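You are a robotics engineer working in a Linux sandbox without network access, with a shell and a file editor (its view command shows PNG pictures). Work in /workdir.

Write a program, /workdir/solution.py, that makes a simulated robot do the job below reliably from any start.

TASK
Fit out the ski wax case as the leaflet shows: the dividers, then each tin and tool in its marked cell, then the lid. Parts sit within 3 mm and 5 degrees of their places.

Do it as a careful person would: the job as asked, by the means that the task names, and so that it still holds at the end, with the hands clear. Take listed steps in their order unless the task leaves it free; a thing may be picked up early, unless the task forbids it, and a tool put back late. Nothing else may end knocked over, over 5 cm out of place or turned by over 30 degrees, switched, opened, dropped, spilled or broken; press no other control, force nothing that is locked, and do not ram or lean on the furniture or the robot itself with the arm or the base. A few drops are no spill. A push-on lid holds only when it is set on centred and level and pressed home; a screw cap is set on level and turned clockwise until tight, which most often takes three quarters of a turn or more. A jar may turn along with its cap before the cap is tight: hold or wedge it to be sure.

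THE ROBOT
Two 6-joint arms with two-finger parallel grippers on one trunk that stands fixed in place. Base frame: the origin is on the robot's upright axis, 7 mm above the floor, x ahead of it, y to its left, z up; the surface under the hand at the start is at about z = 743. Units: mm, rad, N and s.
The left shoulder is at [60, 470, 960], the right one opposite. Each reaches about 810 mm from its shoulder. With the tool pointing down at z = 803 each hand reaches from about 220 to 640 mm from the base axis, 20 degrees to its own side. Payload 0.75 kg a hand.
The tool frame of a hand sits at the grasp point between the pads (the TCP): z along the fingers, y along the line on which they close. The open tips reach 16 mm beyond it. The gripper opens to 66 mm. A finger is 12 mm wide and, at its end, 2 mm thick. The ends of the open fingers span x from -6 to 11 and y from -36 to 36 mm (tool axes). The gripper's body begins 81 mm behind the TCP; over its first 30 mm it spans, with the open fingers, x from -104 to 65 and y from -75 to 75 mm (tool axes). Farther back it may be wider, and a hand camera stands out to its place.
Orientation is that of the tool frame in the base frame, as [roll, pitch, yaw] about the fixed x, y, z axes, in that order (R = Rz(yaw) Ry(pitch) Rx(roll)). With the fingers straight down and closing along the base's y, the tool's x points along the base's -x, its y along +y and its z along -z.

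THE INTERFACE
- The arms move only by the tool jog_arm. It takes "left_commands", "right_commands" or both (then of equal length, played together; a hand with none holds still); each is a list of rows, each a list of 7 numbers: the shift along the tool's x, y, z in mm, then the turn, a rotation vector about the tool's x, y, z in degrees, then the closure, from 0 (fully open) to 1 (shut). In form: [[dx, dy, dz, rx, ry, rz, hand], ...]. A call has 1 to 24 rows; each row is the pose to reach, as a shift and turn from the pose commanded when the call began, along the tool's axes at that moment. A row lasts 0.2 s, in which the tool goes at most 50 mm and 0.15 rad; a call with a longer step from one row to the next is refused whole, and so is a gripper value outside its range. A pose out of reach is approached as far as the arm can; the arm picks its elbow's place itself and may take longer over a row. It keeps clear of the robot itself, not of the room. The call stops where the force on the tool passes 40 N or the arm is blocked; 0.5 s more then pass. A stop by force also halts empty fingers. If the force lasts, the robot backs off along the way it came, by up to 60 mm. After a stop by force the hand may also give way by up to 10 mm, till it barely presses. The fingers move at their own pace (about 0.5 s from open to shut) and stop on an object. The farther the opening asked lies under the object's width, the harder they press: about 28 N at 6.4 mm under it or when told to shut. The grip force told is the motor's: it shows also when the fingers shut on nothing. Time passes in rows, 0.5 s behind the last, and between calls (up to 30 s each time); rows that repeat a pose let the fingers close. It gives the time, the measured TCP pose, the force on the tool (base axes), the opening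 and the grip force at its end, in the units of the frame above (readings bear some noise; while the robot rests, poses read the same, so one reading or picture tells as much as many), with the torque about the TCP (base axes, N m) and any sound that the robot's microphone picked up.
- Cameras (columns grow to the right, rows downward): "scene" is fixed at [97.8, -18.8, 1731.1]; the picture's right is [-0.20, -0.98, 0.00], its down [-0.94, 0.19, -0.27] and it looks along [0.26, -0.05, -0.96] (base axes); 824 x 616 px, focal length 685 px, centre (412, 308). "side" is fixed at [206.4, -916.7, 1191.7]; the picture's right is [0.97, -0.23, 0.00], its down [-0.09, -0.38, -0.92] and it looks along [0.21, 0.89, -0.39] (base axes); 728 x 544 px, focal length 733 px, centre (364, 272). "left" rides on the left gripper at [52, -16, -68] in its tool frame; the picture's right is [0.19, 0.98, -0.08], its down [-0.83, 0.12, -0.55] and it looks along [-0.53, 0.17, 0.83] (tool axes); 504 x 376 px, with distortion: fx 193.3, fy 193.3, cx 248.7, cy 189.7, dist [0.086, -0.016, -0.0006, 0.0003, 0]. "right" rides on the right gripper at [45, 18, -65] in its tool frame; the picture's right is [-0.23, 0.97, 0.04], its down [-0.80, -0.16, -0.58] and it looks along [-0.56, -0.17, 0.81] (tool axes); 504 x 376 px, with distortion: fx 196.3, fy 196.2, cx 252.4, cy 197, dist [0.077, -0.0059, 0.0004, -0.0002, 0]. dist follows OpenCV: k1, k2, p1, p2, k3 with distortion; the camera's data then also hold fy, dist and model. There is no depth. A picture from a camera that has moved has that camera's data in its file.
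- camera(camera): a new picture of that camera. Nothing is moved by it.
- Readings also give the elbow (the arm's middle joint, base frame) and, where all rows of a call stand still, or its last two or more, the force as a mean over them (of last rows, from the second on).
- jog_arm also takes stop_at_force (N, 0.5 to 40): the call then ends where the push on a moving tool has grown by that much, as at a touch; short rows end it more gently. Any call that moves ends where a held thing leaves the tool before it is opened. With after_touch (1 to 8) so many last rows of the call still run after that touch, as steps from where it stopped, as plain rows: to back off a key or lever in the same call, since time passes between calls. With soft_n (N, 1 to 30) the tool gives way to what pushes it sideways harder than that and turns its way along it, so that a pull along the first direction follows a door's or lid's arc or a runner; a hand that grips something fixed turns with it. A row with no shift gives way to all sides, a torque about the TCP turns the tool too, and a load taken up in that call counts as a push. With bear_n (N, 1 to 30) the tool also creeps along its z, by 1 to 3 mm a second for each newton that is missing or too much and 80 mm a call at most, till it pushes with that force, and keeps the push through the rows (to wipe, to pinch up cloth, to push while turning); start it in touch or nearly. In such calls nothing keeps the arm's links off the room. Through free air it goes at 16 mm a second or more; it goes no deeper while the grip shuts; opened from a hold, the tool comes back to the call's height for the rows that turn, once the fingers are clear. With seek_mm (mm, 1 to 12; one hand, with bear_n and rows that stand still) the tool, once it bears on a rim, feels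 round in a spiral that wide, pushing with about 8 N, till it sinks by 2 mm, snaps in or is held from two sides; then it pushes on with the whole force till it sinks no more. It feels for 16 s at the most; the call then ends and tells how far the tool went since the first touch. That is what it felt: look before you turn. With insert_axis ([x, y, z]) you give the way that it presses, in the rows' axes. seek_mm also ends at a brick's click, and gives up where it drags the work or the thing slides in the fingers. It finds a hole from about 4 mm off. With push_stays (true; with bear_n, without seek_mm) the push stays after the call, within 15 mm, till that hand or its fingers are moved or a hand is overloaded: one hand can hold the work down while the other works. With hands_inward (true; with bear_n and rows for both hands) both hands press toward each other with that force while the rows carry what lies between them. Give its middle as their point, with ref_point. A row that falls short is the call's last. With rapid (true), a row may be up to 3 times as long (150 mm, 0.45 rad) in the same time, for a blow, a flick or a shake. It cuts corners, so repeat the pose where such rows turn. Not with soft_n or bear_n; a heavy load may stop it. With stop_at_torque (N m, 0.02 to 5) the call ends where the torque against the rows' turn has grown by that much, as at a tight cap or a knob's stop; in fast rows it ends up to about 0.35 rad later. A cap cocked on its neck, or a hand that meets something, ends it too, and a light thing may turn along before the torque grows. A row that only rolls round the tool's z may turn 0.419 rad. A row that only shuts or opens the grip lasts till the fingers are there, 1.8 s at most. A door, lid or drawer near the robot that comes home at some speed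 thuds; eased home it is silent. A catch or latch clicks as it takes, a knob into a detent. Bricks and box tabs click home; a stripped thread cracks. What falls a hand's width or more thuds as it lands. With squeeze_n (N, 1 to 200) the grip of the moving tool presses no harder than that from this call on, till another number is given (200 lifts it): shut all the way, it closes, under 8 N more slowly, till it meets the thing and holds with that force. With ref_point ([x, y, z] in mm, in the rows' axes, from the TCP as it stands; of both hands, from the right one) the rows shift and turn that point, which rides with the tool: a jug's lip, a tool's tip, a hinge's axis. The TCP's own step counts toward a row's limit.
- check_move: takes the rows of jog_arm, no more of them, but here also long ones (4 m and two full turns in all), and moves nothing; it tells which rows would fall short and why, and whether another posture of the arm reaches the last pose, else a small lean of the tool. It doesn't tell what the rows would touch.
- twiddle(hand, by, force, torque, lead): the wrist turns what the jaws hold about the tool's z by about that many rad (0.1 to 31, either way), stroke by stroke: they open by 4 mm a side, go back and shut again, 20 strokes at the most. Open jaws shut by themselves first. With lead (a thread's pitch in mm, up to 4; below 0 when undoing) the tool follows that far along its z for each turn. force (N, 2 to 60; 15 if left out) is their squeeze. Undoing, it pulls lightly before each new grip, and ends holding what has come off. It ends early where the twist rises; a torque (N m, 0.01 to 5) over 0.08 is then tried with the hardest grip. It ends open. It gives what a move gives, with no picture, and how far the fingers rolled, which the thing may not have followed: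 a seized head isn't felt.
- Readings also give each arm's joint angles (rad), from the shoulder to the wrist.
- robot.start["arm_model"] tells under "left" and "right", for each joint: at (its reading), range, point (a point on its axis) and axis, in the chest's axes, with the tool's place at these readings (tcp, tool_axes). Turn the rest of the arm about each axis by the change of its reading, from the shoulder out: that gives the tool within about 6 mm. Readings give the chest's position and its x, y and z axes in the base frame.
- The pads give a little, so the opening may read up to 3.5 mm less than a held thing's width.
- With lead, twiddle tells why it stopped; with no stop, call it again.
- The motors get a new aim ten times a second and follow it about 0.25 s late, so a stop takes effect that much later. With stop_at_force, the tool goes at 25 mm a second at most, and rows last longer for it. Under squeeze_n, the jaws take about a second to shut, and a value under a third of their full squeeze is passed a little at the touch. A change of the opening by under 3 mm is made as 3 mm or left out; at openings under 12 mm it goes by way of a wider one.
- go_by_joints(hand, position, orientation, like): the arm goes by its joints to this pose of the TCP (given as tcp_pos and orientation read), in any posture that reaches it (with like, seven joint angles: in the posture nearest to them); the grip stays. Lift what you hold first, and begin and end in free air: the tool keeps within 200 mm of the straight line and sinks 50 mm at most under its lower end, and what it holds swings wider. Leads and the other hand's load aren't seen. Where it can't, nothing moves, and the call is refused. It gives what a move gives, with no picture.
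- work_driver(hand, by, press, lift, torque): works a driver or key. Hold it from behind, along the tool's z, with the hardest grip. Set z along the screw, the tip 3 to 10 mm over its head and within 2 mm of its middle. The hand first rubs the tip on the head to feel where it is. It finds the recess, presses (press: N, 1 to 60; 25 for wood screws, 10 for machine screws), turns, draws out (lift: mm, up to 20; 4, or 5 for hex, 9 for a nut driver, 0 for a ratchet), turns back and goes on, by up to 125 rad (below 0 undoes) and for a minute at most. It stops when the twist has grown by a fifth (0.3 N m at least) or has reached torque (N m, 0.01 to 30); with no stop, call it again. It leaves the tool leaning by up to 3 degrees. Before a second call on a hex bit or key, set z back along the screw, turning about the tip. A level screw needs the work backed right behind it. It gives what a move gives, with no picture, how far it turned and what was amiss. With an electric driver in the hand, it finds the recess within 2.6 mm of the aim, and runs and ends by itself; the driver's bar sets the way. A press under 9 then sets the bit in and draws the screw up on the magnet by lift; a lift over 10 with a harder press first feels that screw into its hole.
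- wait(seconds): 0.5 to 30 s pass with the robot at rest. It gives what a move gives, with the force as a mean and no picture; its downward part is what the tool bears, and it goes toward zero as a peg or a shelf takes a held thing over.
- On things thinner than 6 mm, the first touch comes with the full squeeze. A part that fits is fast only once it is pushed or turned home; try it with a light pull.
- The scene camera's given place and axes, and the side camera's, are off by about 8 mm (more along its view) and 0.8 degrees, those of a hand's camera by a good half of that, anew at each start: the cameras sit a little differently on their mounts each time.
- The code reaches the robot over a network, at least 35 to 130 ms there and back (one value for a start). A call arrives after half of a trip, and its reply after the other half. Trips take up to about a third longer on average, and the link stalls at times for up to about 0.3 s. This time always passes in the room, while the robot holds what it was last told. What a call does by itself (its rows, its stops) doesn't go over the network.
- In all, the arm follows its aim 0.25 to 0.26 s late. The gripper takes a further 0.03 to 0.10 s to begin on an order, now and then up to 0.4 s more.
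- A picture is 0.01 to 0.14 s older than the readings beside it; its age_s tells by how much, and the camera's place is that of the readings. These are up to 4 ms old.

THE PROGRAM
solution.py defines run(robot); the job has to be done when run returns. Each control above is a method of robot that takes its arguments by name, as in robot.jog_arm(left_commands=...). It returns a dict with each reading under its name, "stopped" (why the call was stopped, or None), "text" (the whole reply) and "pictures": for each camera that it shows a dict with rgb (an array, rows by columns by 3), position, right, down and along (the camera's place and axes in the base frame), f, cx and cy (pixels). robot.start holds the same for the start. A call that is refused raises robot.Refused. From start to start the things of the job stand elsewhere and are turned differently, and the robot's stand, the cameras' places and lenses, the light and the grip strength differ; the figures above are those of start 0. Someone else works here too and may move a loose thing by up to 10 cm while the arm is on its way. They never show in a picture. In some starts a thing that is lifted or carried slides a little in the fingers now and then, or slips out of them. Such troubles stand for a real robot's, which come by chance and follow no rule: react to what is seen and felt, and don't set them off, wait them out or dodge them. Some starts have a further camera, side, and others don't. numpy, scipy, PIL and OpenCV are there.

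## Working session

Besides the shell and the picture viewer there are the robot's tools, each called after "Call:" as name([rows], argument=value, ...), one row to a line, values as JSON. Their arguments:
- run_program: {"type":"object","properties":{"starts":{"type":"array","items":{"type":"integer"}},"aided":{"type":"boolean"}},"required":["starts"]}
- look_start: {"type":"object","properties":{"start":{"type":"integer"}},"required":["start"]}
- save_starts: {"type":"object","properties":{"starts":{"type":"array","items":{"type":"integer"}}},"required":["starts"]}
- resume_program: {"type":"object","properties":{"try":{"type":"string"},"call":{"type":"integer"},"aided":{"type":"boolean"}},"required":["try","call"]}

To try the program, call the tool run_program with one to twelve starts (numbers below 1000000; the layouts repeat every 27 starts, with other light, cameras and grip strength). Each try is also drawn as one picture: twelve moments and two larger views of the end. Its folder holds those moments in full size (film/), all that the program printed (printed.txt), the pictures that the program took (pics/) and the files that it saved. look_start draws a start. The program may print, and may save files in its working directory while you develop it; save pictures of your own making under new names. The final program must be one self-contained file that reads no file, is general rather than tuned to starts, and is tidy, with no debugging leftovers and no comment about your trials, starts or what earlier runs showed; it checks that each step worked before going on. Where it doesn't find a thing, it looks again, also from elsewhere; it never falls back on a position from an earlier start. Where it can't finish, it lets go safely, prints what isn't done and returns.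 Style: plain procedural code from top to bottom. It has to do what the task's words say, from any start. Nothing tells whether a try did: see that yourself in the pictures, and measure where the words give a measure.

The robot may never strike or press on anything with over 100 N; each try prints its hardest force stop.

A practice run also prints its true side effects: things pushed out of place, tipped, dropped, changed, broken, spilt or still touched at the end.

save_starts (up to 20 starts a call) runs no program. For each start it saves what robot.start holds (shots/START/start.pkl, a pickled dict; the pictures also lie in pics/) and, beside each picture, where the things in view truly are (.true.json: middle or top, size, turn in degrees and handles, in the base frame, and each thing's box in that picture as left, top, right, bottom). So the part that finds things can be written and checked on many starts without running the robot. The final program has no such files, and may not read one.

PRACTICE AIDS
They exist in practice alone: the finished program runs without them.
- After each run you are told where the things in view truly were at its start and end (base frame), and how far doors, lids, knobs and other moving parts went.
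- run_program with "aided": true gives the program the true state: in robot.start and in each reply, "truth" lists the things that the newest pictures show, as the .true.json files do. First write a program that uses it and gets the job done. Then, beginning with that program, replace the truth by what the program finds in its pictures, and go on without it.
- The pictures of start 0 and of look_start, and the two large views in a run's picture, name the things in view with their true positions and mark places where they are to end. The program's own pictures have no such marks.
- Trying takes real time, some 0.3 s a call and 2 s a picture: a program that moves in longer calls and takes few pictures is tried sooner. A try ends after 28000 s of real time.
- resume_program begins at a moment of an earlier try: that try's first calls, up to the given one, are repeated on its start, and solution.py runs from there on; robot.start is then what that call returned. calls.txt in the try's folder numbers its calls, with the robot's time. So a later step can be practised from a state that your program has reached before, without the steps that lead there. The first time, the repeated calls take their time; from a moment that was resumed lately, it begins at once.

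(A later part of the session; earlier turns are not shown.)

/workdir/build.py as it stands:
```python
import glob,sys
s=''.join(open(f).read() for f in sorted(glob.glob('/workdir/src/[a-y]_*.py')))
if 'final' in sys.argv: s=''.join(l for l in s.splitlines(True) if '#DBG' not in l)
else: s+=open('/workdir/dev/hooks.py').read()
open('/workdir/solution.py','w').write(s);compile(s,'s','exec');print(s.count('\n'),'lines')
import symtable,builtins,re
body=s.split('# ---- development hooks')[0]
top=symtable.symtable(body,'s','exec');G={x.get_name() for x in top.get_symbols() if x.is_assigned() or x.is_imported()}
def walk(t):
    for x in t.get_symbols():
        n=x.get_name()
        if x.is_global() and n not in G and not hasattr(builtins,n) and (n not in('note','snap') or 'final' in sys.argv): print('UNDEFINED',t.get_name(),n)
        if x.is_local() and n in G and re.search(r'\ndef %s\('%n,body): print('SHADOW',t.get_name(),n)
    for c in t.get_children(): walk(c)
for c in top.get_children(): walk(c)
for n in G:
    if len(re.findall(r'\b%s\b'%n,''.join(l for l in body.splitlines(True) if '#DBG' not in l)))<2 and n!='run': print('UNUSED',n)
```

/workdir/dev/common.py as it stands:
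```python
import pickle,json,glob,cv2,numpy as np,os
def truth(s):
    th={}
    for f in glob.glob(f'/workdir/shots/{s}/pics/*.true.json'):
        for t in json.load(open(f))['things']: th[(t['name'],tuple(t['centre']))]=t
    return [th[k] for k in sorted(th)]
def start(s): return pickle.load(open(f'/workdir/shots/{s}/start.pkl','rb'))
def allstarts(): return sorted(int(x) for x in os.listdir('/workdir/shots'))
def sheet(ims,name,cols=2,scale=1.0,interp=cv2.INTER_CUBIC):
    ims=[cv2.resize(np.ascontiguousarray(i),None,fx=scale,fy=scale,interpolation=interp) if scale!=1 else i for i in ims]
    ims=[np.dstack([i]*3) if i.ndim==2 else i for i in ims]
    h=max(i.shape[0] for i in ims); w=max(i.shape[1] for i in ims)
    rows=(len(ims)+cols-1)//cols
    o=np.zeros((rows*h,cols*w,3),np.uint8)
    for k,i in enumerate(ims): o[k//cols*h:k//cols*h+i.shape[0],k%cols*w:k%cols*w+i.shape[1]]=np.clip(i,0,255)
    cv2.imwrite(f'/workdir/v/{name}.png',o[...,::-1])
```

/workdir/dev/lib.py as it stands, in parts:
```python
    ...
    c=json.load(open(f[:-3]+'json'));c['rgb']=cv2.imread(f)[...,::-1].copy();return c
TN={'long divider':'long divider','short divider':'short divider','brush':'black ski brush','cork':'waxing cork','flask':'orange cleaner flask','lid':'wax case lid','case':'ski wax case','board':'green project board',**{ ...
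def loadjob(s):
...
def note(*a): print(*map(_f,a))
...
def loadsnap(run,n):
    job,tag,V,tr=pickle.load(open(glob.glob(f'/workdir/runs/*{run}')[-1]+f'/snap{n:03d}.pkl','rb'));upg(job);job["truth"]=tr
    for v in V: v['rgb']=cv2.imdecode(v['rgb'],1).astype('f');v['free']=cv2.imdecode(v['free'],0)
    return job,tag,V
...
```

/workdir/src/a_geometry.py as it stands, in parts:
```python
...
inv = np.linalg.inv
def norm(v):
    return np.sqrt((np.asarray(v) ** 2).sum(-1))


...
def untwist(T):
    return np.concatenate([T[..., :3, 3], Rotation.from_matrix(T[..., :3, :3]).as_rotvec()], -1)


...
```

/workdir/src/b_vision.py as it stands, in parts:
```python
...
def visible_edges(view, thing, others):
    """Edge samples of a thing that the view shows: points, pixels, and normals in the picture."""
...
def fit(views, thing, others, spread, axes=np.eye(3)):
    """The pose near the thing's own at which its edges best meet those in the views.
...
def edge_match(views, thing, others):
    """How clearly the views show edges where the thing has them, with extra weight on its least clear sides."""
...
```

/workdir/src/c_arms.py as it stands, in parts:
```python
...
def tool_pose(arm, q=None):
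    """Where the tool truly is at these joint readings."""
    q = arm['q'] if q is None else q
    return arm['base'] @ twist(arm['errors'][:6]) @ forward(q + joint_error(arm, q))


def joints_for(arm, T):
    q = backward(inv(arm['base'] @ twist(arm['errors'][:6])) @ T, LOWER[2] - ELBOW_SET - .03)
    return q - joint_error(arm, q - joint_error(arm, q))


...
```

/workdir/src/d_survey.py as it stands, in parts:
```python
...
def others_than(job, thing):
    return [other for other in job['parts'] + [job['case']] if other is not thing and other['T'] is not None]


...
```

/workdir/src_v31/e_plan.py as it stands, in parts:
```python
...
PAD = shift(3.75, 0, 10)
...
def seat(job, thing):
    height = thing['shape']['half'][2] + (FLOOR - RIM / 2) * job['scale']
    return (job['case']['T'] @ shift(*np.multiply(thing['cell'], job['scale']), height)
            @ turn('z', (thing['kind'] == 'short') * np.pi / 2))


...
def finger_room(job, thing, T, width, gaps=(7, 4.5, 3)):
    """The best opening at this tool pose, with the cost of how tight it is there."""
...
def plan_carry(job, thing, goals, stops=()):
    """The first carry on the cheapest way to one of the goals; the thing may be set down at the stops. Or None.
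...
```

View /workdir/v/a.png

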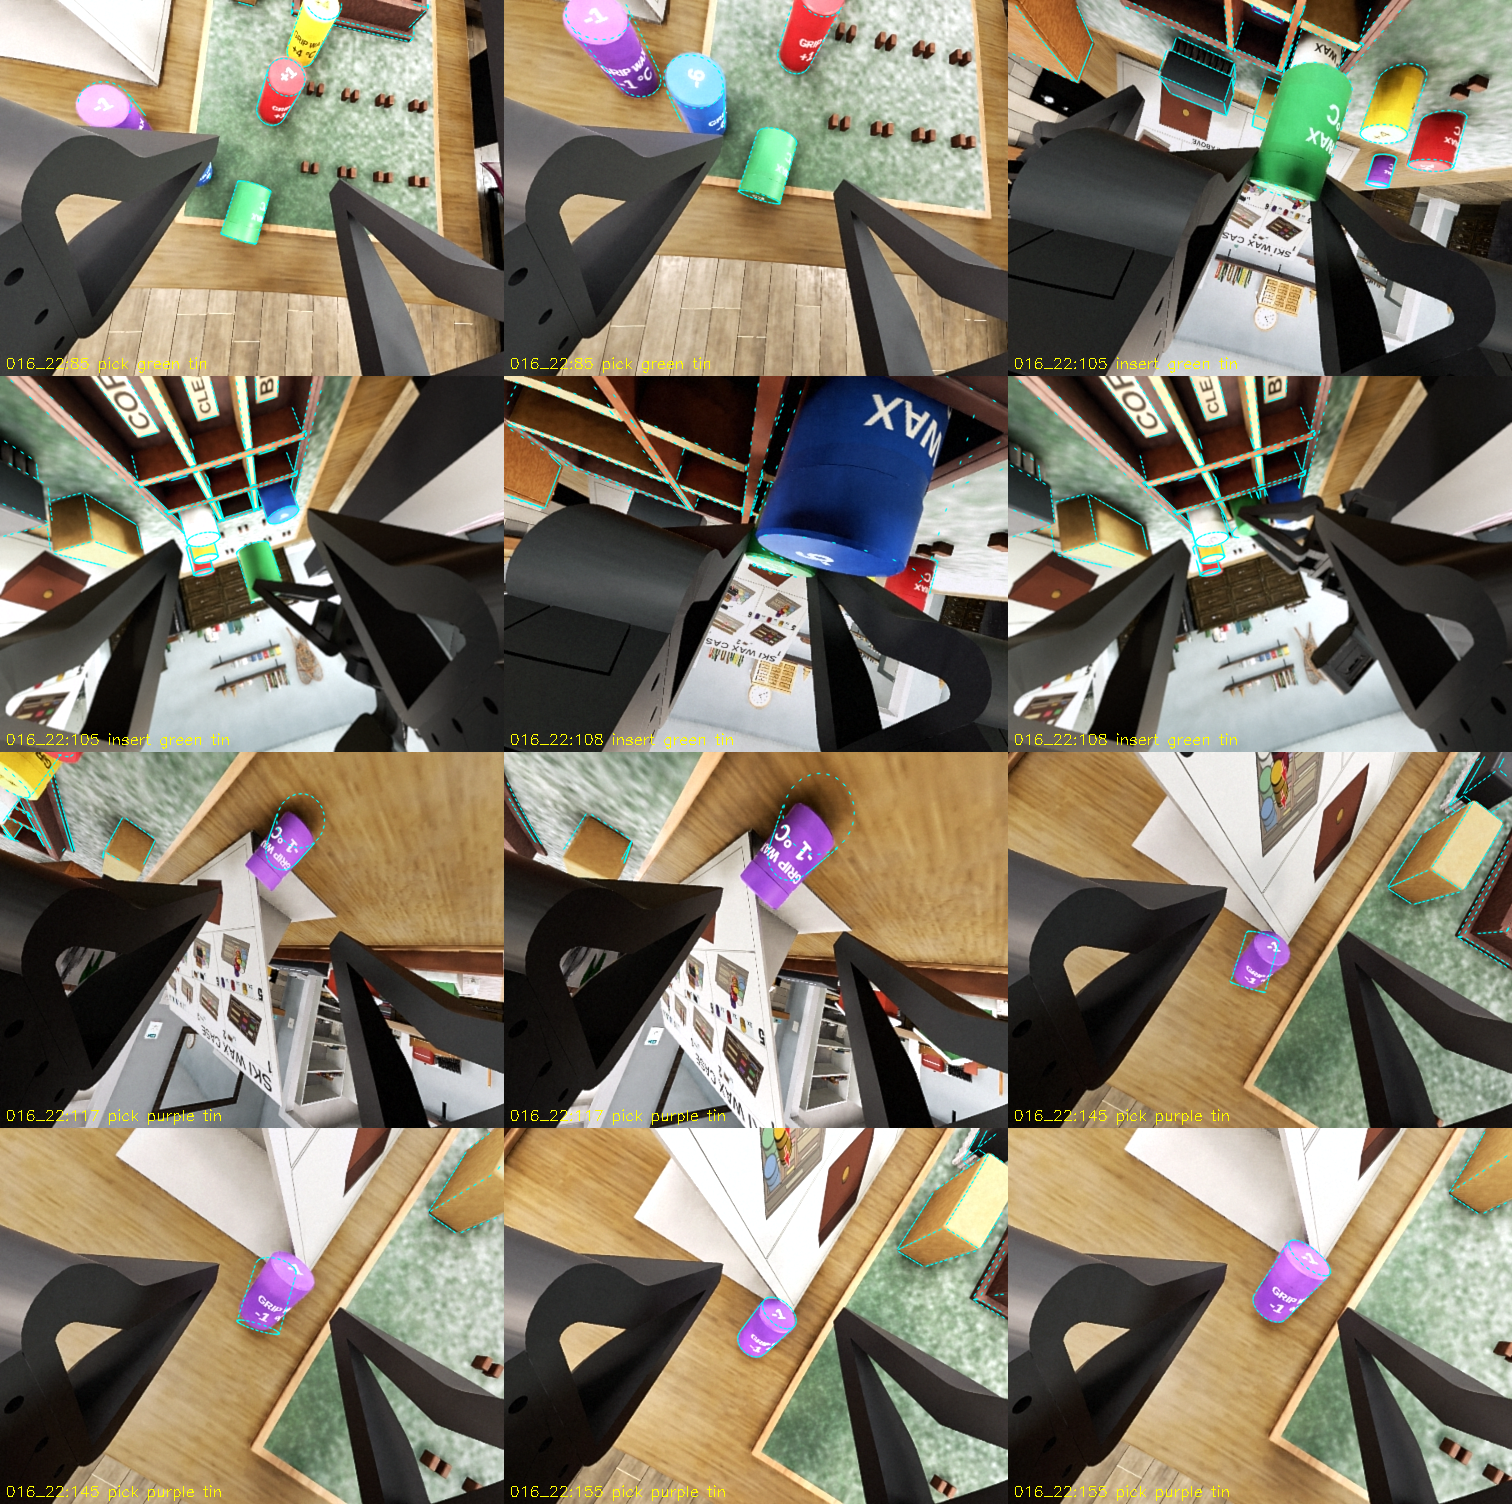

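```bash
cd /workdir/dev && cat > fin2.py <<'EOF'
# fin2.py RUN: offsets of all parts in the last close view before the lid, vs when placed
import os;os.environ['OMP_NUM_THREADS']=os.environ['OPENBLAS_NUM_THREADS']='1'
from lib import *
for d in sorted(glob.glob(f'/workdir/runs/{sys.argv[1]}_start*'),key=lambda d:int(d.split('start')[1])):
    ns=[int(l.split()[0][1:]) for l in open(d+'/log.txt') if 'placed flask' in l]
    if not ns: continue
    job,_,V=loadsnap(d.split('/')[-1],ns[-1]);o=[]
    for th in job['parts'][4:13]:
        S=seat(job,th);T=fit(V,th,others_than(job,th),[1.5,1.5,.3,.003,.003,.02]);a,b=norm((th['T']-S)[:2,3]),norm((T-S)[:2,3])
        o.append('%s %.1f'%(th['name'][:3],b)+('(was %.1f)'%a if abs(a-b)>.6 else ''))
    print(d.split('start')[1],*o)
EOF
python fin2.py 016; python - <<'EOF'
from lib import *
for n in (85,88,100):
    job,_,V=loadsnap('016_start22',n-1);th=job['parts'][5];p=plan_carry(job,th,[seat(job,th)]);print(joints_for(p['arm'],p['start']@p['grasp']))
    job,_,V=loadsnap('016_start22',n);th=job['parts'][5];arm=job['worker'];T=th['T']@p['grasp']
    print(finger_room(job,th,T,p['width']),joints_for(arm,T),T[:3,1]@tool_pose(arm)[:3,1])
# pivot trials on start 4
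for n in (8,9,10,11,12):
    H=loadsnap('016_start4',n-1)[0]['worker']['hold'];job,_,V=loadsnap('016_start4',n);arm=job['worker'];th=arm['held'];th['T']=tool_pose(arm)@H;pad=tool_pose(arm)@PAD;o=others_than(job,th)
    for sp in ([.5,.4,.5,.004,.01,.004],[.4,.2,.4,.002,.07,.002],[4,.4,4,.004,.08,.004]):
        T=fit(V,th,o,sp,pad[:3,:3]);note(n,edge_match(V,dict(th,T=T),o),untwist(inv(pad) @ T @ inv(th['T']) @ pad) * [1, 1, 1, 57, 57, 57],[len(visible_edges(v,th,o)[0]) for v in V])
    note([(t['centre'],t['tilt']) for t in job['truth'] if t['name'] in('long divider','ski wax case')])
EOF
```

```text
11 whi 1.6 gre 1.7 blu 1.9 pur 1.8 red 1.9 yel 0.9 cor 1.6 bru 0.2 fla 1.6
12 whi 0.4 gre 1.0 blu 1.1 pur 0.7 red 0.9 yel 0.7 cor 1.6 bru 1.8 fla 1.0
16 whi 0.9 gre 0.9 blu 0.6 pur 0.4 red 0.4 yel 1.5 cor 1.3 bru 1.8(was 1.1) fla 1.9
18 whi 0.2 gre 0.9 blu 0.9 pur 1.1 red 1.1 yel 0.3 cor 1.7 bru 0.6 fla 0.7
19 whi 0.7 gre 0.4 blu 1.8 pur 1.5 red 0.3 yel 1.1 cor 1.3 bru 2.5 fla 0.8
20 whi 1.9 gre 2.3 blu 2.0 pur 0.5 red 1.6 yel 0.5 cor 0.7 bru 0.3 fla 1.7
22 whi 1.4 gre 2.5 blu 2.0 pur 0.5 red 2.1 yel 1.8 cor 0.8 bru 1.2 fla 1.1
23 whi 0.8 gre 1.4 blu 1.1 pur 0.3 red 1.1 yel 0.4 cor 1.5 bru 1.4 fla 0.2
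24 whi 1.4 gre 0.7 blu 1.1 pur 0.7 red 1.7 yel 0.2 cor 0.7 bru 0.9 fla 0.6
25 whi 1.0 gre 1.0 blu 0.6 pur 1.3 red 0.4 yel 0.7 cor 0.2 bru 0.5(was 1.3) fla 0.9
[-0.101  0.726  1.691 -0.949  1.077 -0.9  ]
(inf, 0) [-0.102  0.775  1.61  -0.903  1.173 -1.026] 0.9938639172892495
[-0.098  0.726  1.691 -0.947  1.076 -0.894]
(inf, 0) [-0.096  0.706  1.763 -1.049  1.009 -0.732] 0.9944507773291719
[-0.109  0.7    1.75  -1.016  1.011 -0.787]
(inf, 0) [-0.108  0.698  1.786 -1.091  0.983 -0.685] 0.9986638146061037
8 0.74 [0.8 -0.1 1.2 0.1 -1.8 0.4] (48 82)
8 0.77 [0.3 -0.1 0.6 -0.0 -3.8 0.0] (48 82)
8 0.80 [0.4 -0.0 0.1 -0.1 -3.9 0.2] (48 82)
(((286.00 -155.00 787.00) 4) ((311.00 77.00 761.00) 0) ((308.00 -158.00 764.00) 0))
9 0.71 [0.0 -0.3 1.3 0.1 -1.4 0.2] (49 83)
9 0.80 [-0.2 -0.1 0.2 -0.0 -3.3 -0.1] (49 83)
9 0.77 [-0.2 -0.4 2.1 0.0 -1.4 0.1] (49 83)
(((287.00 -155.00 786.00) 4) ((311.00 77.00 761.00) 0) ((308.00 -158.00 764.00) 0))
10 0.55 [0.7 0.2 1.3 0.1 -1.7 0.4] (50 75)
10 0.63 [0.1 -0.0 1.0 -0.0 -4.6 0.1] (50 75)
10 0.61 [-0.1 -0.3 3.3 -0.0 -2.6 0.3] (50 75)
(((286.00 -155.00 779.00) 8) ((311.00 77.00 761.00) 0) ((308.00 -158.00 764.00) 0))
11 0.59 [0.2 -0.0 0.9 0.0 -1.4 0.4] (54 70)
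11 0.60 [-0.0 -0.1 0.6 -0.0 -3.3 0.1] (54 70)
11 0.68 [0.4 0.0 -3.1 -0.0 -6.6 0.1] (54 70)
(((286.00 -155.00 779.00) 8) ((311.00 77.00 761.00) 0) ((308.00 -158.00 764.00) 0))
12 0.58 [0.2 0.1 0.8 0.0 -1.4 0.4] (53 68)
12 0.68 [-0.2 -0.1 0.7 -0.0 -4.1 0.0] (53 68)
12 0.72 [0.1 0.0 -1.0 -0.1 -5.7 0.0] (53 68)
(((287.00 -155.00 779.00) 9) ((311.00 77.00 761.00) 0) ((308.00 -158.00 764.00) 0))
```

```bash
cd /workdir && python build.py && wc -l src/* && cat src/c_arms*
```

```text
1686 lines
  193 src/a_geometry.py
  296 src/b_vision.py
  231 src/c_arms.py
  182 src/d_survey.py
  225 src/e_plan.py
  126 src/f_ready.py
  403 src/g_work.py
 1656 total
# ---------------------------------------------------------------- the arms

LOWER = np.array([-3.0, -1.7, .45, -2.2, .25, -2.95])
UPPER = np.array([3.0, 1.19, 2.7, 2.2, 2.1, 2.95])
UPPER_ARM, ELBOW_SET, FOREARM, HAND = np.hypot(59.55, 300), np.arctan2(59.55, 300), 300, 199.8
OPEN, SHOULDER_HEIGHT = 66, 205
# A finger's cross-sections from the tip up: z, the span in x, and the span in y outward from its pad.
FINGER_SECTIONS = [(16, (-2, 9), (0, 2.5)), (-5, (-10.5, 15), (0, 11)), (-38, (-12, 25), (1, 24)),
                   (-52, (-14, 25), (1, 27)), (-81, (-20, 15), (1, 27))]
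FINGER = np.concatenate([grid(xs, ys, [z]) for z, xs, ys in FINGER_SECTIONS])
# The rest of the hand as boxes in the tool frame: rail, camera, the block opposite it, and the wrist.
HAND_BOXES = [((-25, 25), (-76, 76), (-112, -80)), ((30, 70), (-30, 30), (-90, -58)),
              ((-106, -20), (-30, 30), (-150, -80)), ((-50, 60), (-45, 45), (-230, -110))]
HAND_BALLS = np.array([[0, 0, -150, 58], [0, 0, -100, 55], [0, 0, -50, 55], [0, 0, -8, 42], [0, 50, -96, 38],
                       [0, -50, -96, 38], [-68, 0, -115, 56], [52, 0, -85, 45]])
# How far an arm may differ from its readings: base shift and turn, joint zeros, joint flex, camera shift and turn.
ARM_SPREAD = np.r_[[15] * 3, .008, .008, .02, .01, .018, .014, .04, .03, .04, [.004] * 4, [3.5] * 3, [.005] * 3]


def forward(q):
    q = np.moveaxis(q, -1, 0)
    return (turn('z', q[0]) @ turn('y', q[1] + ELBOW_SET) @ shift(z=UPPER_ARM) @ turn('y', q[2] - ELBOW_SET)
            @ shift(z=FOREARM) @ turn('z', q[3]) @ turn('y', q[4]) @ turn('z', q[5]) @ shift(z=HAND))


def backward(T, least_bend=0.0):
    """The joint angles for a tool pose; with least_bend, those of the nearest pose that keeps the elbow so bent."""
    x, y, z = np.moveaxis(T[..., :3, 3] - HAND * T[..., :3, 2], -1, 0)
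    bend = np.arccos(np.clip((x * x + y * y + z * z - UPPER_ARM ** 2 - FOREARM ** 2) / (2 * UPPER_ARM * FOREARM), -1, 1))
    able = np.maximum(bend, least_bend)
    lean = np.arctan2(np.hypot(x, y), z) - np.arctan2(FOREARM * np.sin(able), UPPER_ARM + FOREARM * np.cos(able))
    W = turn('y', -lean - able) @ turn('z', -np.arctan2(y, x)) @ T
    return np.stack([np.arctan2(y, x), lean - ELBOW_SET, bend + ELBOW_SET, np.arctan2(W[..., 1, 2], W[..., 0, 2]),
                     np.arccos(np.clip(W[..., 2, 2], -1, 1)), np.arctan2(W[..., 2, 1], -W[..., 2, 0])], -1)


def weight_torque(q):
    """What the arm's own weight puts on each joint, in N m."""
    q = np.moveaxis(q, -1, 0)
    s, c = np.sin(q[1] + q[2]), np.cos(q[1] + q[2])
    elbow = 3.68 * s + .71 * (c * np.cos(q[3]) * np.sin(q[4]) + s * np.cos(q[4]))
    return np.stack([0 * s, elbow + 6.3 * np.sin(q[1] + ELBOW_SET), elbow, -.71 * s * np.sin(q[3]) * np.sin(q[4]),
                     .71 * (s * np.cos(q[3]) * np.cos(q[4]) + c * np.sin(q[4])), 0 * s], -1)


def joint_error(arm, q):
    return arm['errors'][6:12] + np.r_[0, arm['errors'][12:16], 0] * weight_torque(q)


def tool_pose(arm, q=None):
    """Where the tool truly is at these joint readings."""
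    q = arm['q'] if q is None else q
    return arm['base'] @ twist(arm['errors'][:6]) @ forward(q + joint_error(arm, q))


def joints_for(arm, T):
    q = backward(inv(arm['base'] @ twist(arm['errors'][:6])) @ T, LOWER[2] - ELBOW_SET - .03)
    return q - joint_error(arm, q - joint_error(arm, q))


def joint_room(q):
    return np.minimum(q - LOWER, UPPER - q).min(-1)


def camera_mount(arm):
    return nudged(arm['mount'], arm['errors'][16:])


def read_pose(reply, name):
    T = shift(*reply[name + '_tcp_pos'])
    T[:3, :3] = Rotation.from_euler('xyz', reply[name + '_orientation']).as_matrix()
    return T


def make_arm(start, name, side):
    return dict(name=name, side=side, shoulder=shift(*np.add(start['chest position'], [60, 470 * side, 0])),
                mount=inv(read_pose(start, name)) @ camera_pose(start['pictures'][name]),
                errors=np.zeros(len(ARM_SPREAD)), gains=np.ones(3), opening=OPEN, held=None, parked=False)


def take_readings(job, reply):
    for arm in job['arms']:
        arm['q'] = backward(inv(arm['shoulder']) @ read_pose(reply, arm['name']))
        arm['width'] = reply[arm['name'] + '_gripper_width']
        arm['force'] = np.array(reply[arm['name'] + '_contact_force'])
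        if arm['held']:
            arm['held']['T'] = tool_pose(arm) @ arm['hold']
    return reply['stopped']


def go_by_joints(job, arm, q):
    """A move through free air, after which the commanded pose is known afresh."""
    T = arm['shoulder'] @ forward(q)
    like = np.insert(q * [-arm['side'], 1, 1, -arm['side'], 1, -arm['side']], 2, 0)
    try:
        reply = job['robot'].go_by_joints(hand=arm['name'], position=T[:3, 3].tolist(), like=like.tolist(),
                                          orientation=Rotation.from_matrix(T[:3, :3]).as_euler('xyz').tolist())
    except job['robot'].Refused:
        note('REFUSED go_by_joints')  #DBG
        return False
    arm['command'] = q
    return not take_readings(job, reply)


def send(job, arm, commands):
    """Plays joint commands as rows. False if the robot refused or stopped them."""
    rows = [arm['command']]
    for q in commands:
        step = untwist(inv(forward(rows[-1])) @ forward(q))
        rows += list(np.linspace(rows[-1], q, int(max(norm(step[:3]) / 45, norm(step[3:]) / .135)) + 2)[1:])
    arm['parked'] = False
    for k in range(1, len(rows), 24):
        steps = untwist(inv(forward(arm['command'])) @ forward(np.array(rows[k:k + 24]))) / np.repeat([1, DEG], 3)
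        steps = np.c_[steps, np.full(len(steps), np.clip(1 - arm['opening'] / OPEN, 0, 1))]
        try:
            stopped = take_readings(job, job['robot'].jog_arm(**{arm['name'] + '_commands': steps.tolist()}))
        except job['robot'].Refused:
            note('REFUSED jog_arm')  #DBG
            return False
        if stopped:
            arm['command'] = arm['q']
            go_by_joints(job, arm, np.clip(joints_for(arm, shift(z=15) @ tool_pose(arm)), LOWER, UPPER))
            return False
        arm['command'] = rows[k:k + 24][-1]
    return True


def friction(q):
    """How far each joint rests from its command under the arm's weight, and its play to either side of that."""
    load = weight_torque(q)
    return (-([0, 3.5, 0, 0, 0, 0] + [0, 2.8, 1.8, 0, 0, 0] * load) / 1000,
            ([2.7, 8, 8, 2.5, 4.5, 2.5] + [0, 1.7, 0, 0, 0, 0] * load) / 1000)


def follow(job, arm, path):
    """Takes the joints along a path, with each command led by what the joint loses to weight and friction."""
    lead, last, commands = arm['command'] - arm['q'], arm['q'], []
    for q in np.clip(path, LOWER - .03, UPPER + .03):
        sag, play = friction(q)
        missing = sag + np.sign(q - last) * play - lead
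        lead = lead + missing * np.minimum(abs(q - last) / np.where(missing * (q - last) > 0, .003, .04), 1)
        commands.append(np.clip(q + lead, LOWER - .045, UPPER + .03))
        last = q
    return send(job, arm, commands)


def line(A, B, step):
    """Poses from after A up to B, at most step mm apart."""
    v = np.r_[B[:3, 3] - A[:3, 3], untwist(B @ inv(A))[3:]]
    count = int(max(norm(v[:3]), 300 * norm(v[3:])) / step) + 1
    return np.array([nudged(A, v * k / count) for k in range(1, count + 1)])


def move(job, arm, T, step=20, within=None):
    """A straight move; with within, it is repeated until the tool is that near its aim sideways."""
    for _ in range(6 if within else 1):
        if not follow(job, arm, joints_for(arm, line(tool_pose(arm), T, step))):
            return False
        miss, askew = tool_pose(arm)[:3, 3] - T[:3, 3], untwist(tool_pose(arm) @ inv(T))[3:]
        note('   move', within, miss, askew / DEG)  #DBG
        if not within or norm(miss) > 15 or norm(np.r_[miss * [1, 1, .3], askew * [20, 20, 60]]) < within:
            break
    return True


def set_fingers(job, arm, opening):
    arm['opening'] = opening
    return send(job, arm, [arm['command']] * 2)


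def hand_view(job, arm):
    picture = job['robot'].camera(camera=arm['name'])['pictures'][arm['name']]
    view = placed_hand_view(arm, picture, arm['q'])
    if not other_arm(job, arm)['parked']:
        mask_arm(view, other_arm(job, arm))
    return view


def placed_hand_view(arm, picture, q):
    view = make_view(picture, tool_pose(arm, q) @ camera_mount(arm), arm['gains'])
    for side in (-1, 1):
        mask_out(view, apply(tool_pose(arm, q), (FINGER + Y * arm['width'] / 2) * [1, side, 1]))
    return view


def scene_view(job):
    view = make_view(job['robot'].camera(camera='scene')['pictures']['scene'], job['scene pose'], job['scene gains'])
    for arm in job['arms']:
        mask_arm(view, arm)
    return view


def other_arm(job, arm):
    return job['arms'][arm is job['arms'][0]]


def joint_places(arm, q):
    """Where the shoulder, elbow and wrist are."""
    elbow = arm['base'] @ turn('z', q[0]) @ turn('y', q[1] + ELBOW_SET) @ shift(z=UPPER_ARM)
    return [T[:3, 3] for T in (arm['base'], elbow, tool_pose(arm, q) @ shift(z=-HAND))]


def mask_arm(view, arm):
    T = tool_pose(arm)
    joints = [grid(*[(-45, 45)] * 3) + place for place in joint_places(arm, arm['q'])]
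    bodies = [apply(T, grid(*span)) for span in HAND_BOXES] + [np.vstack(joints[:2]), np.vstack(joints[1:])]
    bodies += [apply(T, (FINGER + Y * arm['width'] / 2) * [1, side, 1]) for side in (-1, 1)]
    if arm['held'] and arm['parked']:
        bodies.append(apply(arm['held']['T'], arm['held']['shape']['corners']))
    for corners in bodies:
        if apply(inv(view['T']), corners)[:, 2].min() > 10:
            mask_out(view, corners)


def arms_apart(arm, q, other, other_q):
    """About how far apart the two arms are in these postures."""
    def spheres(arm, q):
        shoulder, elbow, wrist = joint_places(arm, q)
        return np.r_[np.linspace(shoulder, elbow, 5), np.linspace(elbow, wrist, 7), apply(tool_pose(arm, q), HAND_BALLS[:, :3])]
    radii = np.r_[[52] * 12, HAND_BALLS[:, 3]]
    return (norm(spheres(arm, q)[:, None] - spheres(other, other_q)) - radii - radii[:, None]).min()


def looking_poses(arm, target, distances, slants, ahead):
    """Tool poses from which the hand's camera sees the target between the fingers, that far off their direction."""
    around, eye = np.arange(0, 360, 30) * DEG, camera_mount(arm)[:3, 3]
    side, slant, distance, roll = grid(around, slants, distances, around).T
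    return (shift(*target) @ turn('z', side) @ turn('y', slant) @ shift(z=distance) @ turn('z', roll)
            @ turn('y', np.pi + ahead) @ turn('x', -eye[1] / 100) @ shift(*-eye))
```

```bash
cd /workdir && sed -n 1,420p src/g_work*
```

```text
# ---------------------------------------------------------------- picking and placing

def refine(job, views, thing):
    """Refines a loose part's pose, and which way round it is, from close views. False if the last doesn't show it."""
    others, guesses, kind, upright = others_than(job, thing), [], thing['kind'], abs(thing['T'][2, 2]) > .7
    lean = .12 if kind == 'flask' or thing['lifted'] or not upright else .006
    spin = 0 if kind == 'tin' and upright else .6 / thing['shape']['half'].max()
    for angle in (0, np.pi) if kind == 'long' or not upright and kind not in ('tin', 'cork') else (0,):
        guess = dict(thing, T=thing['T'] @ turn('xyz'[abs(thing['T'][2, :3]).argmax()], angle))
        for spread in (4, 1.5):
            guess['T'] = fit(views, guess, others, [spread, spread, 1.5 + 15 * lean, lean, lean, spin * spread])
        guesses.append(guess)
    best = max(guesses, key=lambda guess: edge_match(views, guess, others) + .3 * colour_match(views, guess, others)[0])
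    best['T'] = fit(views[-1:], best, others, [1.2, 1.2, .8, .003, .003, spin])
    edges, (colour, share) = edge_match(views[-1:], best, others), colour_match(views[-1:], best, others)
    note('  refine', thing['name'], edges, colour, share, best['T'][:3, 3] - thing['T'][:3, 3], lowest(best))  #DBG
    found = edges > (.3 if kind in DIVIDERS else .42) and colour > .5 and share > .1
    if found:
        thing['T'] = best['T']
    return found


def tell_ends(job, thing):
    """Looks at both ends of a fallen tin, and takes the one with the stronger print for its top."""
    views = [view for end in (1, -1) for view in glance(job, thing['T'][:3, 3], (45, 58), end * thing['T'][:3, 2])]
    if views:
        refine(job, views, thing)
    contrasts = []
    for end in (1, -1):
        points = apply(thing['T'], grid(*[np.linspace(-8, 8, 11)] * 2, [end * (thing['shape']['half'][2] + .3)]))
        found = []
        for view in views:
            seen = in_sight(view, points, others_than(job, thing))
            if seen.mean() > .7 and end * thing['T'][:3, 2] @ unit(view['T'][:3, 3] - points[0]) > .25:
                rgb = sample(cv2.GaussianBlur(view['rgb'], (0, 0), .6), project(view, points[seen]))
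                dark, light = np.percentile(rgb, [5, 95], axis=0)
                found.append((light - dark).max() / (light.max() + 20))
        contrasts.append(max(found, default=.15))
    if contrasts[1] > contrasts[0]:
        thing['T'] = thing['T'] @ turn('x', np.pi)
    snap(job, 'ends ' + thing['name'], views, contrasts)  #DBG


def approach(job, plan):
    """Brings the open fingers round the thing, looking at it on the way. False if it isn't there or can't be reached."""
    arm, thing, views = plan['arm'], plan['thing'], []
    park(job, other_arm(job, arm))
    job['worker'], thing['T'], arm['opening'] = arm, plan['start'], OPEN
    T = thing['T'] @ plan['grasp']
    for height, back in ((HOVER + 15, 35), (HOVER - 20, 0)):
        travel(job, arm, shift(*back * unit(T[:2, 0]), height) @ T)
        views.append(hand_view(job, arm))
    found = refine(job, views, thing)
    for other in others_than(job, thing)[:-1]:
        if not other['seated'] and depth_outside(other['shape'], apply(inv(other['T']), T[:3, 3])) < 50:
            refine(job, views, other)
    snap(job, 'pick ' + thing['name'], views, found)  #DBG
    if not found:
        job['close look'] = views[-1:]
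    elif norm((thing['T'] - seat(job, thing))[:3, 3]) < 4:
        check_seat(job, views, thing)
    T = thing['T'] @ plan['grasp']
    tightness, opening = finger_room(job, thing, T, plan['width'])
    in_reach = tightness < np.inf and joint_room(joints_for(arm, T)) > -.05 and T[:3, 1] @ tool_pose(arm)[:3, 1] > .8
    if not found or not in_reach or thing['seated']:
        return False
    over = apply(thing['T'], thing['shape']['corners'])[:, 2].max() - apply(T, FINGER)[:, 2].min()
    arm['opening'] = opening
    move(job, arm, shift(z=over + 10 + abs(T[2, 1]) * opening / 2) @ T, 6, within=2)
    views.append(hand_view(job, arm))
    found = refine(job, views, thing)
    snap(job, 'last look', views[-1:], found)  #DBG
    T = thing['T'] @ plan['grasp']
    return found and move(job, arm, T, 4, within=1.5) and norm(tool_pose(arm)[:3, 3] - T[:3, 3]) < 4


def pick(job, plan):
    """Grips the thing and lifts it. False if the hand comes up empty."""
    arm, thing = plan['arm'], plan['thing']
    if approach(job, plan):
        opening = arm['opening']
        set_fingers(job, arm, 0)
        slid = untwist(inv(tool_pose(arm)) @ thing['T'] @ plan['grasp'])
        note('  gripped', arm['width'], plan['width'], slid)  #DBG
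        if min(plan['width'], 33) - 4 < arm['width'] < plan['width'] + 3:
            arm.update(held=thing, hold=twist(slid * [1, 0, 1, 0, 1, 0]) @ inv(plan['grasp']), origin=thing['T'], misses=0)
            thing['lifted'] = True
            work_loose(job, arm)
        else:
            set_fingers(job, arm, opening)
    rise(job, arm, HOVER + (plan['start'] @ plan['grasp'])[2, 3])
    return still_held(arm)


def rise(job, arm, z):
    T = tool_pose(arm)
    move(job, arm, shift(z=max(z - T[2, 3], 0)) @ T, 15)


def work_loose(job, arm):
    """Lifts the held thing a little; a divider that sticks in its stands is twisted to and fro."""
    T = tool_pose(arm)
    move(job, arm, shift(z=14) @ T, 5)
    for angle in (.04, .07, .1):
        if tool_pose(arm)[2, 3] < T[2, 3] + 10 and still_held(arm) and arm['held']['kind'] in DIVIDERS:
            note('  stuck', tool_pose(arm)[2, 3] - T[2, 3], arm['force'])  #DBG
            poses = [nudged(T, [0, 0, 16, 0, 0, angle * np.sin(k * np.pi / 3)]) for k in range(1, 13)]
            follow(job, arm, joints_for(arm, np.array(poses)))


def still_held(arm):
    if arm['held'] and arm['width'] < (2.5 if arm['held']['kind'] in DIVIDERS else 8):
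        note('LOST', arm['held']['name'], arm['held']['T'][:3, 3])  #DBG
        arm['held'] = None
    return arm['held'] is not None


def track_held(job, arm, views):
    """Measures how the thing lies between the pads, where it may have slid, swung, or been squeezed square."""
    thing, pad = arm['held'], tool_pose(arm) @ PAD
    others, spin = others_than(job, thing), .02 if thing['kind'] in ('flask', 'lid') else .004
    skew = np.cross(arm['hold'][:3, 1], Y) * np.sign(arm['hold'][1, 1]) * (thing['kind'] in ('cork', 'brush'))
    slack = norm(skew) / 2 * (norm(skew) > .05) + .06 * (thing['kind'] == 'lid')
    sunk = over_case(job, thing['T']) and lowest(thing) < RIM * job['scale'] - 10
    caution = .007 if sunk and thing['kind'] not in DIVIDERS else .0035

    def trial(turning, spread):
        guess = dict(thing, T=pad @ twist([0, 0, 0, *turning]) @ inv(pad) @ thing['T'])
        spreads = [spread, .4 + 8 * slack, spread, .004 + slack / 3, spread / 50, spin + slack / 3]
        guess['T'] = fit(views, guess, others, spreads, pad[:3, :3])
        return edge_match(views, guess, others) - caution * spread ** 2, guess['T']

    shares = (0, .5, 1) if norm(skew) > .05 else (0,)
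    trials = [trial(share * skew, spread) for share in shares for spread in (.5, 4)]
    if max(value for value, _ in trials) < .55 and not sunk:
        trials += [trial(swing * Y + skew, 7) for swing in (-.6, -.3, 0, .3, .6)]
    value, T = max(trials, key=lambda entry: entry[0])
    note('  held', [t[0] for t in trials], untwist(inv(pad) @ T @ inv(thing['T']) @ pad) * [1, 1, 1, 57, 57, 57], arm['width'])  #DBG
    thing['T'], arm['hold'] = T, inv(tool_pose(arm)) @ T


def watch(job, arm, thing):
    """Views from both hands, by which the case's pose is brought up to date. None if they don't show it near there."""
    (case, others), is_lid = filled_case(job), thing['kind'] == 'lid'
    views = [hand_view(job, one) for one in (arm, other_arm(job, arm)) if not one['parked']]
    if is_lid and (lowest(thing) < RIM * job['scale'] - 4 or len(views) < 2):
        return views
    for spread, view in itertools.product((2, 9), views[is_lid:]):
        T = fit([view], case, others, [spread, spread, 0, 0, 0, spread / 160])
        value, moved = edge_match([view], dict(case, T=T), others), norm((T - case['T'])[:3, 3]) > 2.5
        note('  track_case', view is views[0], value, untwist(inv(case['T']) @ T) * [1, 1, 1, 57, 57, 57])  #DBG
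        if value > .4 + .1 * moved + .1 * (view is views[0]):
            if view is views[is_lid] or moved:
                move_case(job, T)
                case['T'] = T
            break
    else:
        snap(job, 'no case', views)  #DBG
        return None
    for view in views[1:]:
        T = fit([view], case, others, [1, 1, 1, .004, .004, .004])
        note('  side', edge_match([view], dict(case, T=T), others), untwist(inv(case['T']) @ T) * [1, 1, 1, 57, 57, 57])  #DBG
        view['T'] = case['T'] @ inv(T) @ view['T']
    return views


def height_over(thing, goal):
    """How far the thing's highest-standing corner is above its place."""
    return apply(thing['T'] - goal, thing['shape']['corners'])[:, 2].max()


def sink(job, arm, goal, height, sway=0.0, step=2.5):
    """Takes the held thing steadily to a height over the goal, swaying it so that it finds its way."""
    if still_held(arm):
        start = arm['held']['T'][2, 3] - goal[2, 3]
        k = np.arange(24 if sway else min(int(abs(start - height) / step) + 2, 24))
        path = shift(sway * np.sin(.82 * k), sway * np.sin(.55 * k), np.linspace(start, height, len(k) + 1)[1:]) @ goal
        follow(job, arm, joints_for(arm, path @ inv(arm['hold'])))
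    return still_held(arm)


def line_up(job, arm, goal, height, within):
    """Comes down to a height over the goal until the held thing arrives true. Gives the aim that brought it there."""
    thing, aim = arm['held'], goal
    for _ in range(5):
        sink(job, arm, aim, height + 9)
        sink(job, arm, aim, height, step=1)
        miss = untwist(inv(goal) @ thing['T']) * [1, 1, 0, 0, 0, 1]
        note('   line_up', untwist(inv(goal) @ thing['T']) * [1, 1, 1, 57, 57, 57])  #DBG
        if max(abs(miss[0]), abs(miss[1]) + abs(miss[5]) * thing['shape']['half'][0]) < within:
            break
        aim = aim @ twist(-.5 * miss / max(.6 * norm(miss) / within, 1))
    return aim


def measure(job, arm):
    """Looks how the case stands and how the held thing lies in the hand. False if either is lost."""
    views = still_held(arm) and watch(job, arm, arm['held'])
    if views:
        track_held(job, arm, views)
        snap(job, 'insert ' + arm['held']['name'], views)  #DBG
    return bool(views)


def insert(job, arm, cell):
    """Lowers the held thing into its place stage by stage, backing up and swaying it where it catches."""
    thing, depth = arm['held'], (RIM - FLOOR) * job['scale']
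    close_fit, aim, sway = thing['kind'] in CLOSE_FITS, HOVER, 0
    down = 1.5 if close_fit else 4
    for _ in range(20):
        if not measure(job, arm):
            break
        goal = job['case']['T'] @ cell
        height = height_over(thing, goal)
        note('  stage', aim, sway, height, untwist(inv(goal) @ thing['T']) * [1, 1, 1, 57, 57, 57], arm['force'])  #DBG
        if aim < 0 and height < (7 if aim < -14 else down):
            return True
        if aim < depth and height > max(aim + 4, down):
            sway += .5
            sink(job, arm, goal, height + 4)
        elif aim > 0 and height < depth - 5:
            sway = 0
        if sway > 2.5 or joint_room(joints_for(arm, goal @ inv(arm['hold']))) < -.05:
            note('GIVEUP', sway, joints_for(arm, goal @ inv(arm['hold'])))  #DBG
            break
        if aim == HOVER:
            aim = depth + 11
        elif height > depth - 5:
            aim = min(height, depth) - 6.5
            if still_held(arm) and height_over(thing, goal) > depth and (close_fit or sway):
                goal = line_up(job, arm, goal, depth + 2, .6)
        elif close_fit and height > 14:
            aim = height - 12
        else:
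            aim = (-3 if close_fit else -.5) - min(14 * sway, 14) * (aim < 0)
        sink(job, arm, goal, aim, max(sway - .5, 0), 1 if close_fit else 1.5)
    return False


def centre_in_cell(job, arm, cell):
    """Lifts the held thing a little and sets it down again until it stands in the middle of its cell."""
    thing = arm['held']
    for limit in (1.1, 1.3, 1.6):
        goal = job['case']['T'] @ cell
        off = (thing['T'] - goal)[:3, 3]
        note('  centre', off)  #DBG
        if thing['kind'] in CLOSE_FITS or norm(off[:2]) < limit:
            break
        line_up(job, arm, goal, max(off[2], 0) - .5, .8)
        if not measure(job, arm):
            return False
    return True


def let_go(job, arm, opening):
    arm['held'] = None
    send(job, arm, [arm['q'] + friction(arm['q'])[0]])
    set_fingers(job, arm, max(opening, arm['width'] + 5))
    T = tool_pose(arm)
    move(job, arm, shift(z=25) @ T, 5)
    move(job, arm, shift(z=HOVER) @ T, 20)
    set_fingers(job, arm, OPEN)


def check_seat(job, views, thing):
    """Marks the thing as seated if the views show it down in its place, and near enough to the middle of it."""
    others = others_than(job, thing)
    place = min(seat(job, thing) @ symmetries(thing), key=lambda T: norm(untwist(inv(T) @ thing['T'])[3:]))
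    play = dict(long=.5, short=.5, lid=3).get(thing['kind'], 1.2)
    home = dict(thing, T=fit(views, dict(thing, T=place), others, [play, play, .4, .004, .004, play / 80]))
    loose = dict(thing, T=fit(views, thing, others, [3, 3, 4, .06, .06, .03]))
    values = [edge_match(views, guess, others) for guess in (home, loose)]
    off = untwist(inv(place) @ loose['T'])
    down = values[0] > values[1] - .1 or norm(off[:3]) < 2.8 and norm(off[3:5]) < 4 * DEG
    centred = norm((home['T'] - place)[:2, 3]) < 2.4 + .15 * thing['setbacks'] or thing['kind'] in CLOSE_FITS
    thing['seated'] = colour_match(views, home, others)[0] > .6 and values[0] > .4 and down and centred
    thing['T'] = (home if thing['seated'] else loose)['T']
    snap(job, 'placed ' + thing['name'], views, thing['seated'], values, off * [1, 1, 1, 57, 57, 57], norm((home['T'] - place)[:2, 3]), colour_match(views, home, others)[0])  #DBG


def put_in(job, plan):
    """Takes the held thing to its seat and lets it go there; if it won't go in, lifts it clear again."""
    arm, thing, cell = plan['arm'], plan['thing'], inv(job['case']['T']) @ plan['goal']
    over = shift(z=HOVER - 20 * (thing['kind'] in DIVIDERS)) @ plan['goal'] @ inv(arm['hold'])
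    travel(job, arm, over)
    if not still_held(arm):
        return
    stand_by(job, arm, plan['goal'])
    if insert(job, arm, cell) and centre_in_cell(job, arm, cell):
        let_go(job, arm, plan['release'])
        views = watch(job, arm, thing)
        if views:
            check_seat(job, views, thing)
    elif still_held(arm):
        arm['misses'] += 1
        sink(job, arm, level(thing['T'], thing['T'][2, 3]), 25)
        rise(job, arm, over[2, 3])


def put_down(job, plan):
    """Sets the held thing down on a free spot, unless that is out of reach as the thing now lies in the hand."""
    arm = plan['arm']
    for _ in range(2):
        travel(job, arm, shift(z=HOVER) @ plan['goal'] @ inv(arm['hold']))
        if not still_held(arm):
            return
        track_held(job, arm, [hand_view(job, arm)])
        snap(job, 'down ' + plan['thing']['name'], [hand_view(job, arm)])  #DBG
        T = plan['goal'] @ inv(arm['hold'])
        if joint_room(joints_for(arm, T)) < -.1 or finger_room(job, plan['thing'], T, arm['width'], [1])[0] == np.inf:
            return
    sink(job, arm, plan['goal'], 8, step=10)
    sink(job, arm, plan['goal'], -3)
    let_go(job, arm, plan['release'])
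    job['close look'] = [hand_view(job, arm)]
    refine(job, job['close look'], plan['thing'])


# ---------------------------------------------------------------- the job

def choose_carry(job, view, things):
    """The next carry: straight to a seat if that is easy, else by way of a free spot, else of what is in the way."""
    plans, arm = [], job['worker']
    if arm['held'] and arm['misses'] > 1:
        return plan_carry(job, arm['held'], free_stops(job, view, arm['held']))
    for thing in things:
        plans.append(plan_carry(job, thing, [seat(job, thing)]))
        if plans[-1] and plans[-1]['cost'] < 6:
            return plans[-1]
    plans += [plan_carry(job, thing, [seat(job, thing)], free_stops(job, view, thing)) for thing in things]
    if any(plans):
        return min(filter(None, plans), key=lambda plan: plan['cost'])
    if arm['held']:
        return plan_carry(job, arm['held'], free_stops(job, view, arm['held']))
    pairs = [(thing, other) for thing in things for other in others_than(job, thing)[:-1] if not other['seated']]
    for thing, other in sorted(pairs, key=lambda pair: norm((pair[0]['T'] - pair[1]['T'])[:3, 3])):
        if norm((thing['T'] - other['T'])[:3, 3]) < 170:
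            stops = [T for T in free_stops(job, view, other) if norm((thing['T'] - T)[:3, 3]) > 170]
            plan = plan_carry(job, other, stops)
            if plan:
                return plan
    return None


def fit_out(job):
    """Carries one thing after another until all are seated, or the next one can't be."""
    while not all(thing['seated'] for thing in job['parts']):
        view, held = look_over(job), job['worker']['held']
        step = min(thing['step'] for thing in job['parts'] if not thing['seated'])
        due = [held] if held else [thing for thing in job['parts'] if thing['step'] == step and not thing['seated']]
        due = sorted((thing for thing in due if thing['setbacks'] < 12), key=lambda thing: thing['setbacks'] // 3)
        if not due:
            return
        if not held:
            look_closer(job, view, max(due, key=lambda thing: thing['match']))
            for thing in due:
                if thing['kind'] == 'tin' and thing['T'] is not None and thing['T'][2, 2] < .7:
                    tell_ends(job, thing)
        plan = choose_carry(job, view, [thing for thing in due if thing['T'] is not None])
        note('PLAN', plan and [plan['thing']['name'], plan['arm']['name'], plan['cost'], 2 - over_case(job, plan['goal']), plan['release'], np.arccos(-plan['grasp'][2, 2]) / DEG, np.arcsin(plan['grasp'][2, 1]) / DEG, (plan['grasp'] @ PAD)[:3, 3]])  #DBG
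        if plan and (held or pick(job, plan)):
            (put_in if over_case(job, plan['goal']) else put_down)(job, plan)
        for thing in due:
            if not plan or plan['thing'] is thing or plan['thing']['step'] != step:
                thing['setbacks'] += 1 if plan else 4


def finish(job):
    """Sets down what is still in a hand, and takes both hands clear."""
    arm = job['worker']
    for _ in range(3):
        if still_held(arm):
            thing = arm['held']
            stops = free_stops(job, look_over(job), thing)
            if arm['held']:
                put_down(job, plan_carry(job, thing, stops) or dict(arm=arm, thing=thing, goal=arm['origin'], release=0))
    park_both(job)


def new_job(robot):
    start = robot.start
    arms = [make_arm(start, 'left', 1), make_arm(start, 'right', -1)]
    parts = [dict(zip(('step', 'name', 'kind', 'colour', 'cell'), part),
                  T=None, match=0, seated=False, lifted=False, setbacks=0) for part in PARTS]
    job = dict(robot=robot, arms=arms, worker=arms[0], parts=parts, **{kind: dict(kind=kind) for kind in FIXTURES},
               case=dict(name='case', kind='case', colour='walnut', seated=False))
    set_scale(job, .96)
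    take_readings(job, start)
    return job


def run(robot):
    job = new_job(robot)
    for arm in job['arms']:
        arm['command'] = arm['q']
        arm['parked'] = go_by_joints(job, arm, parked_joints(arm))
    if any(calibrate(job) for _ in range(3)):
        fit_out(job)
        finish(job)
    else:
        print('The case was not found.')
    missing = [thing['name'] for thing in job['parts'] if not thing['seated']]
    print('Not in place: ' + ', '.join(missing) + '.' if missing else 'The case is fitted out and closed.')
```

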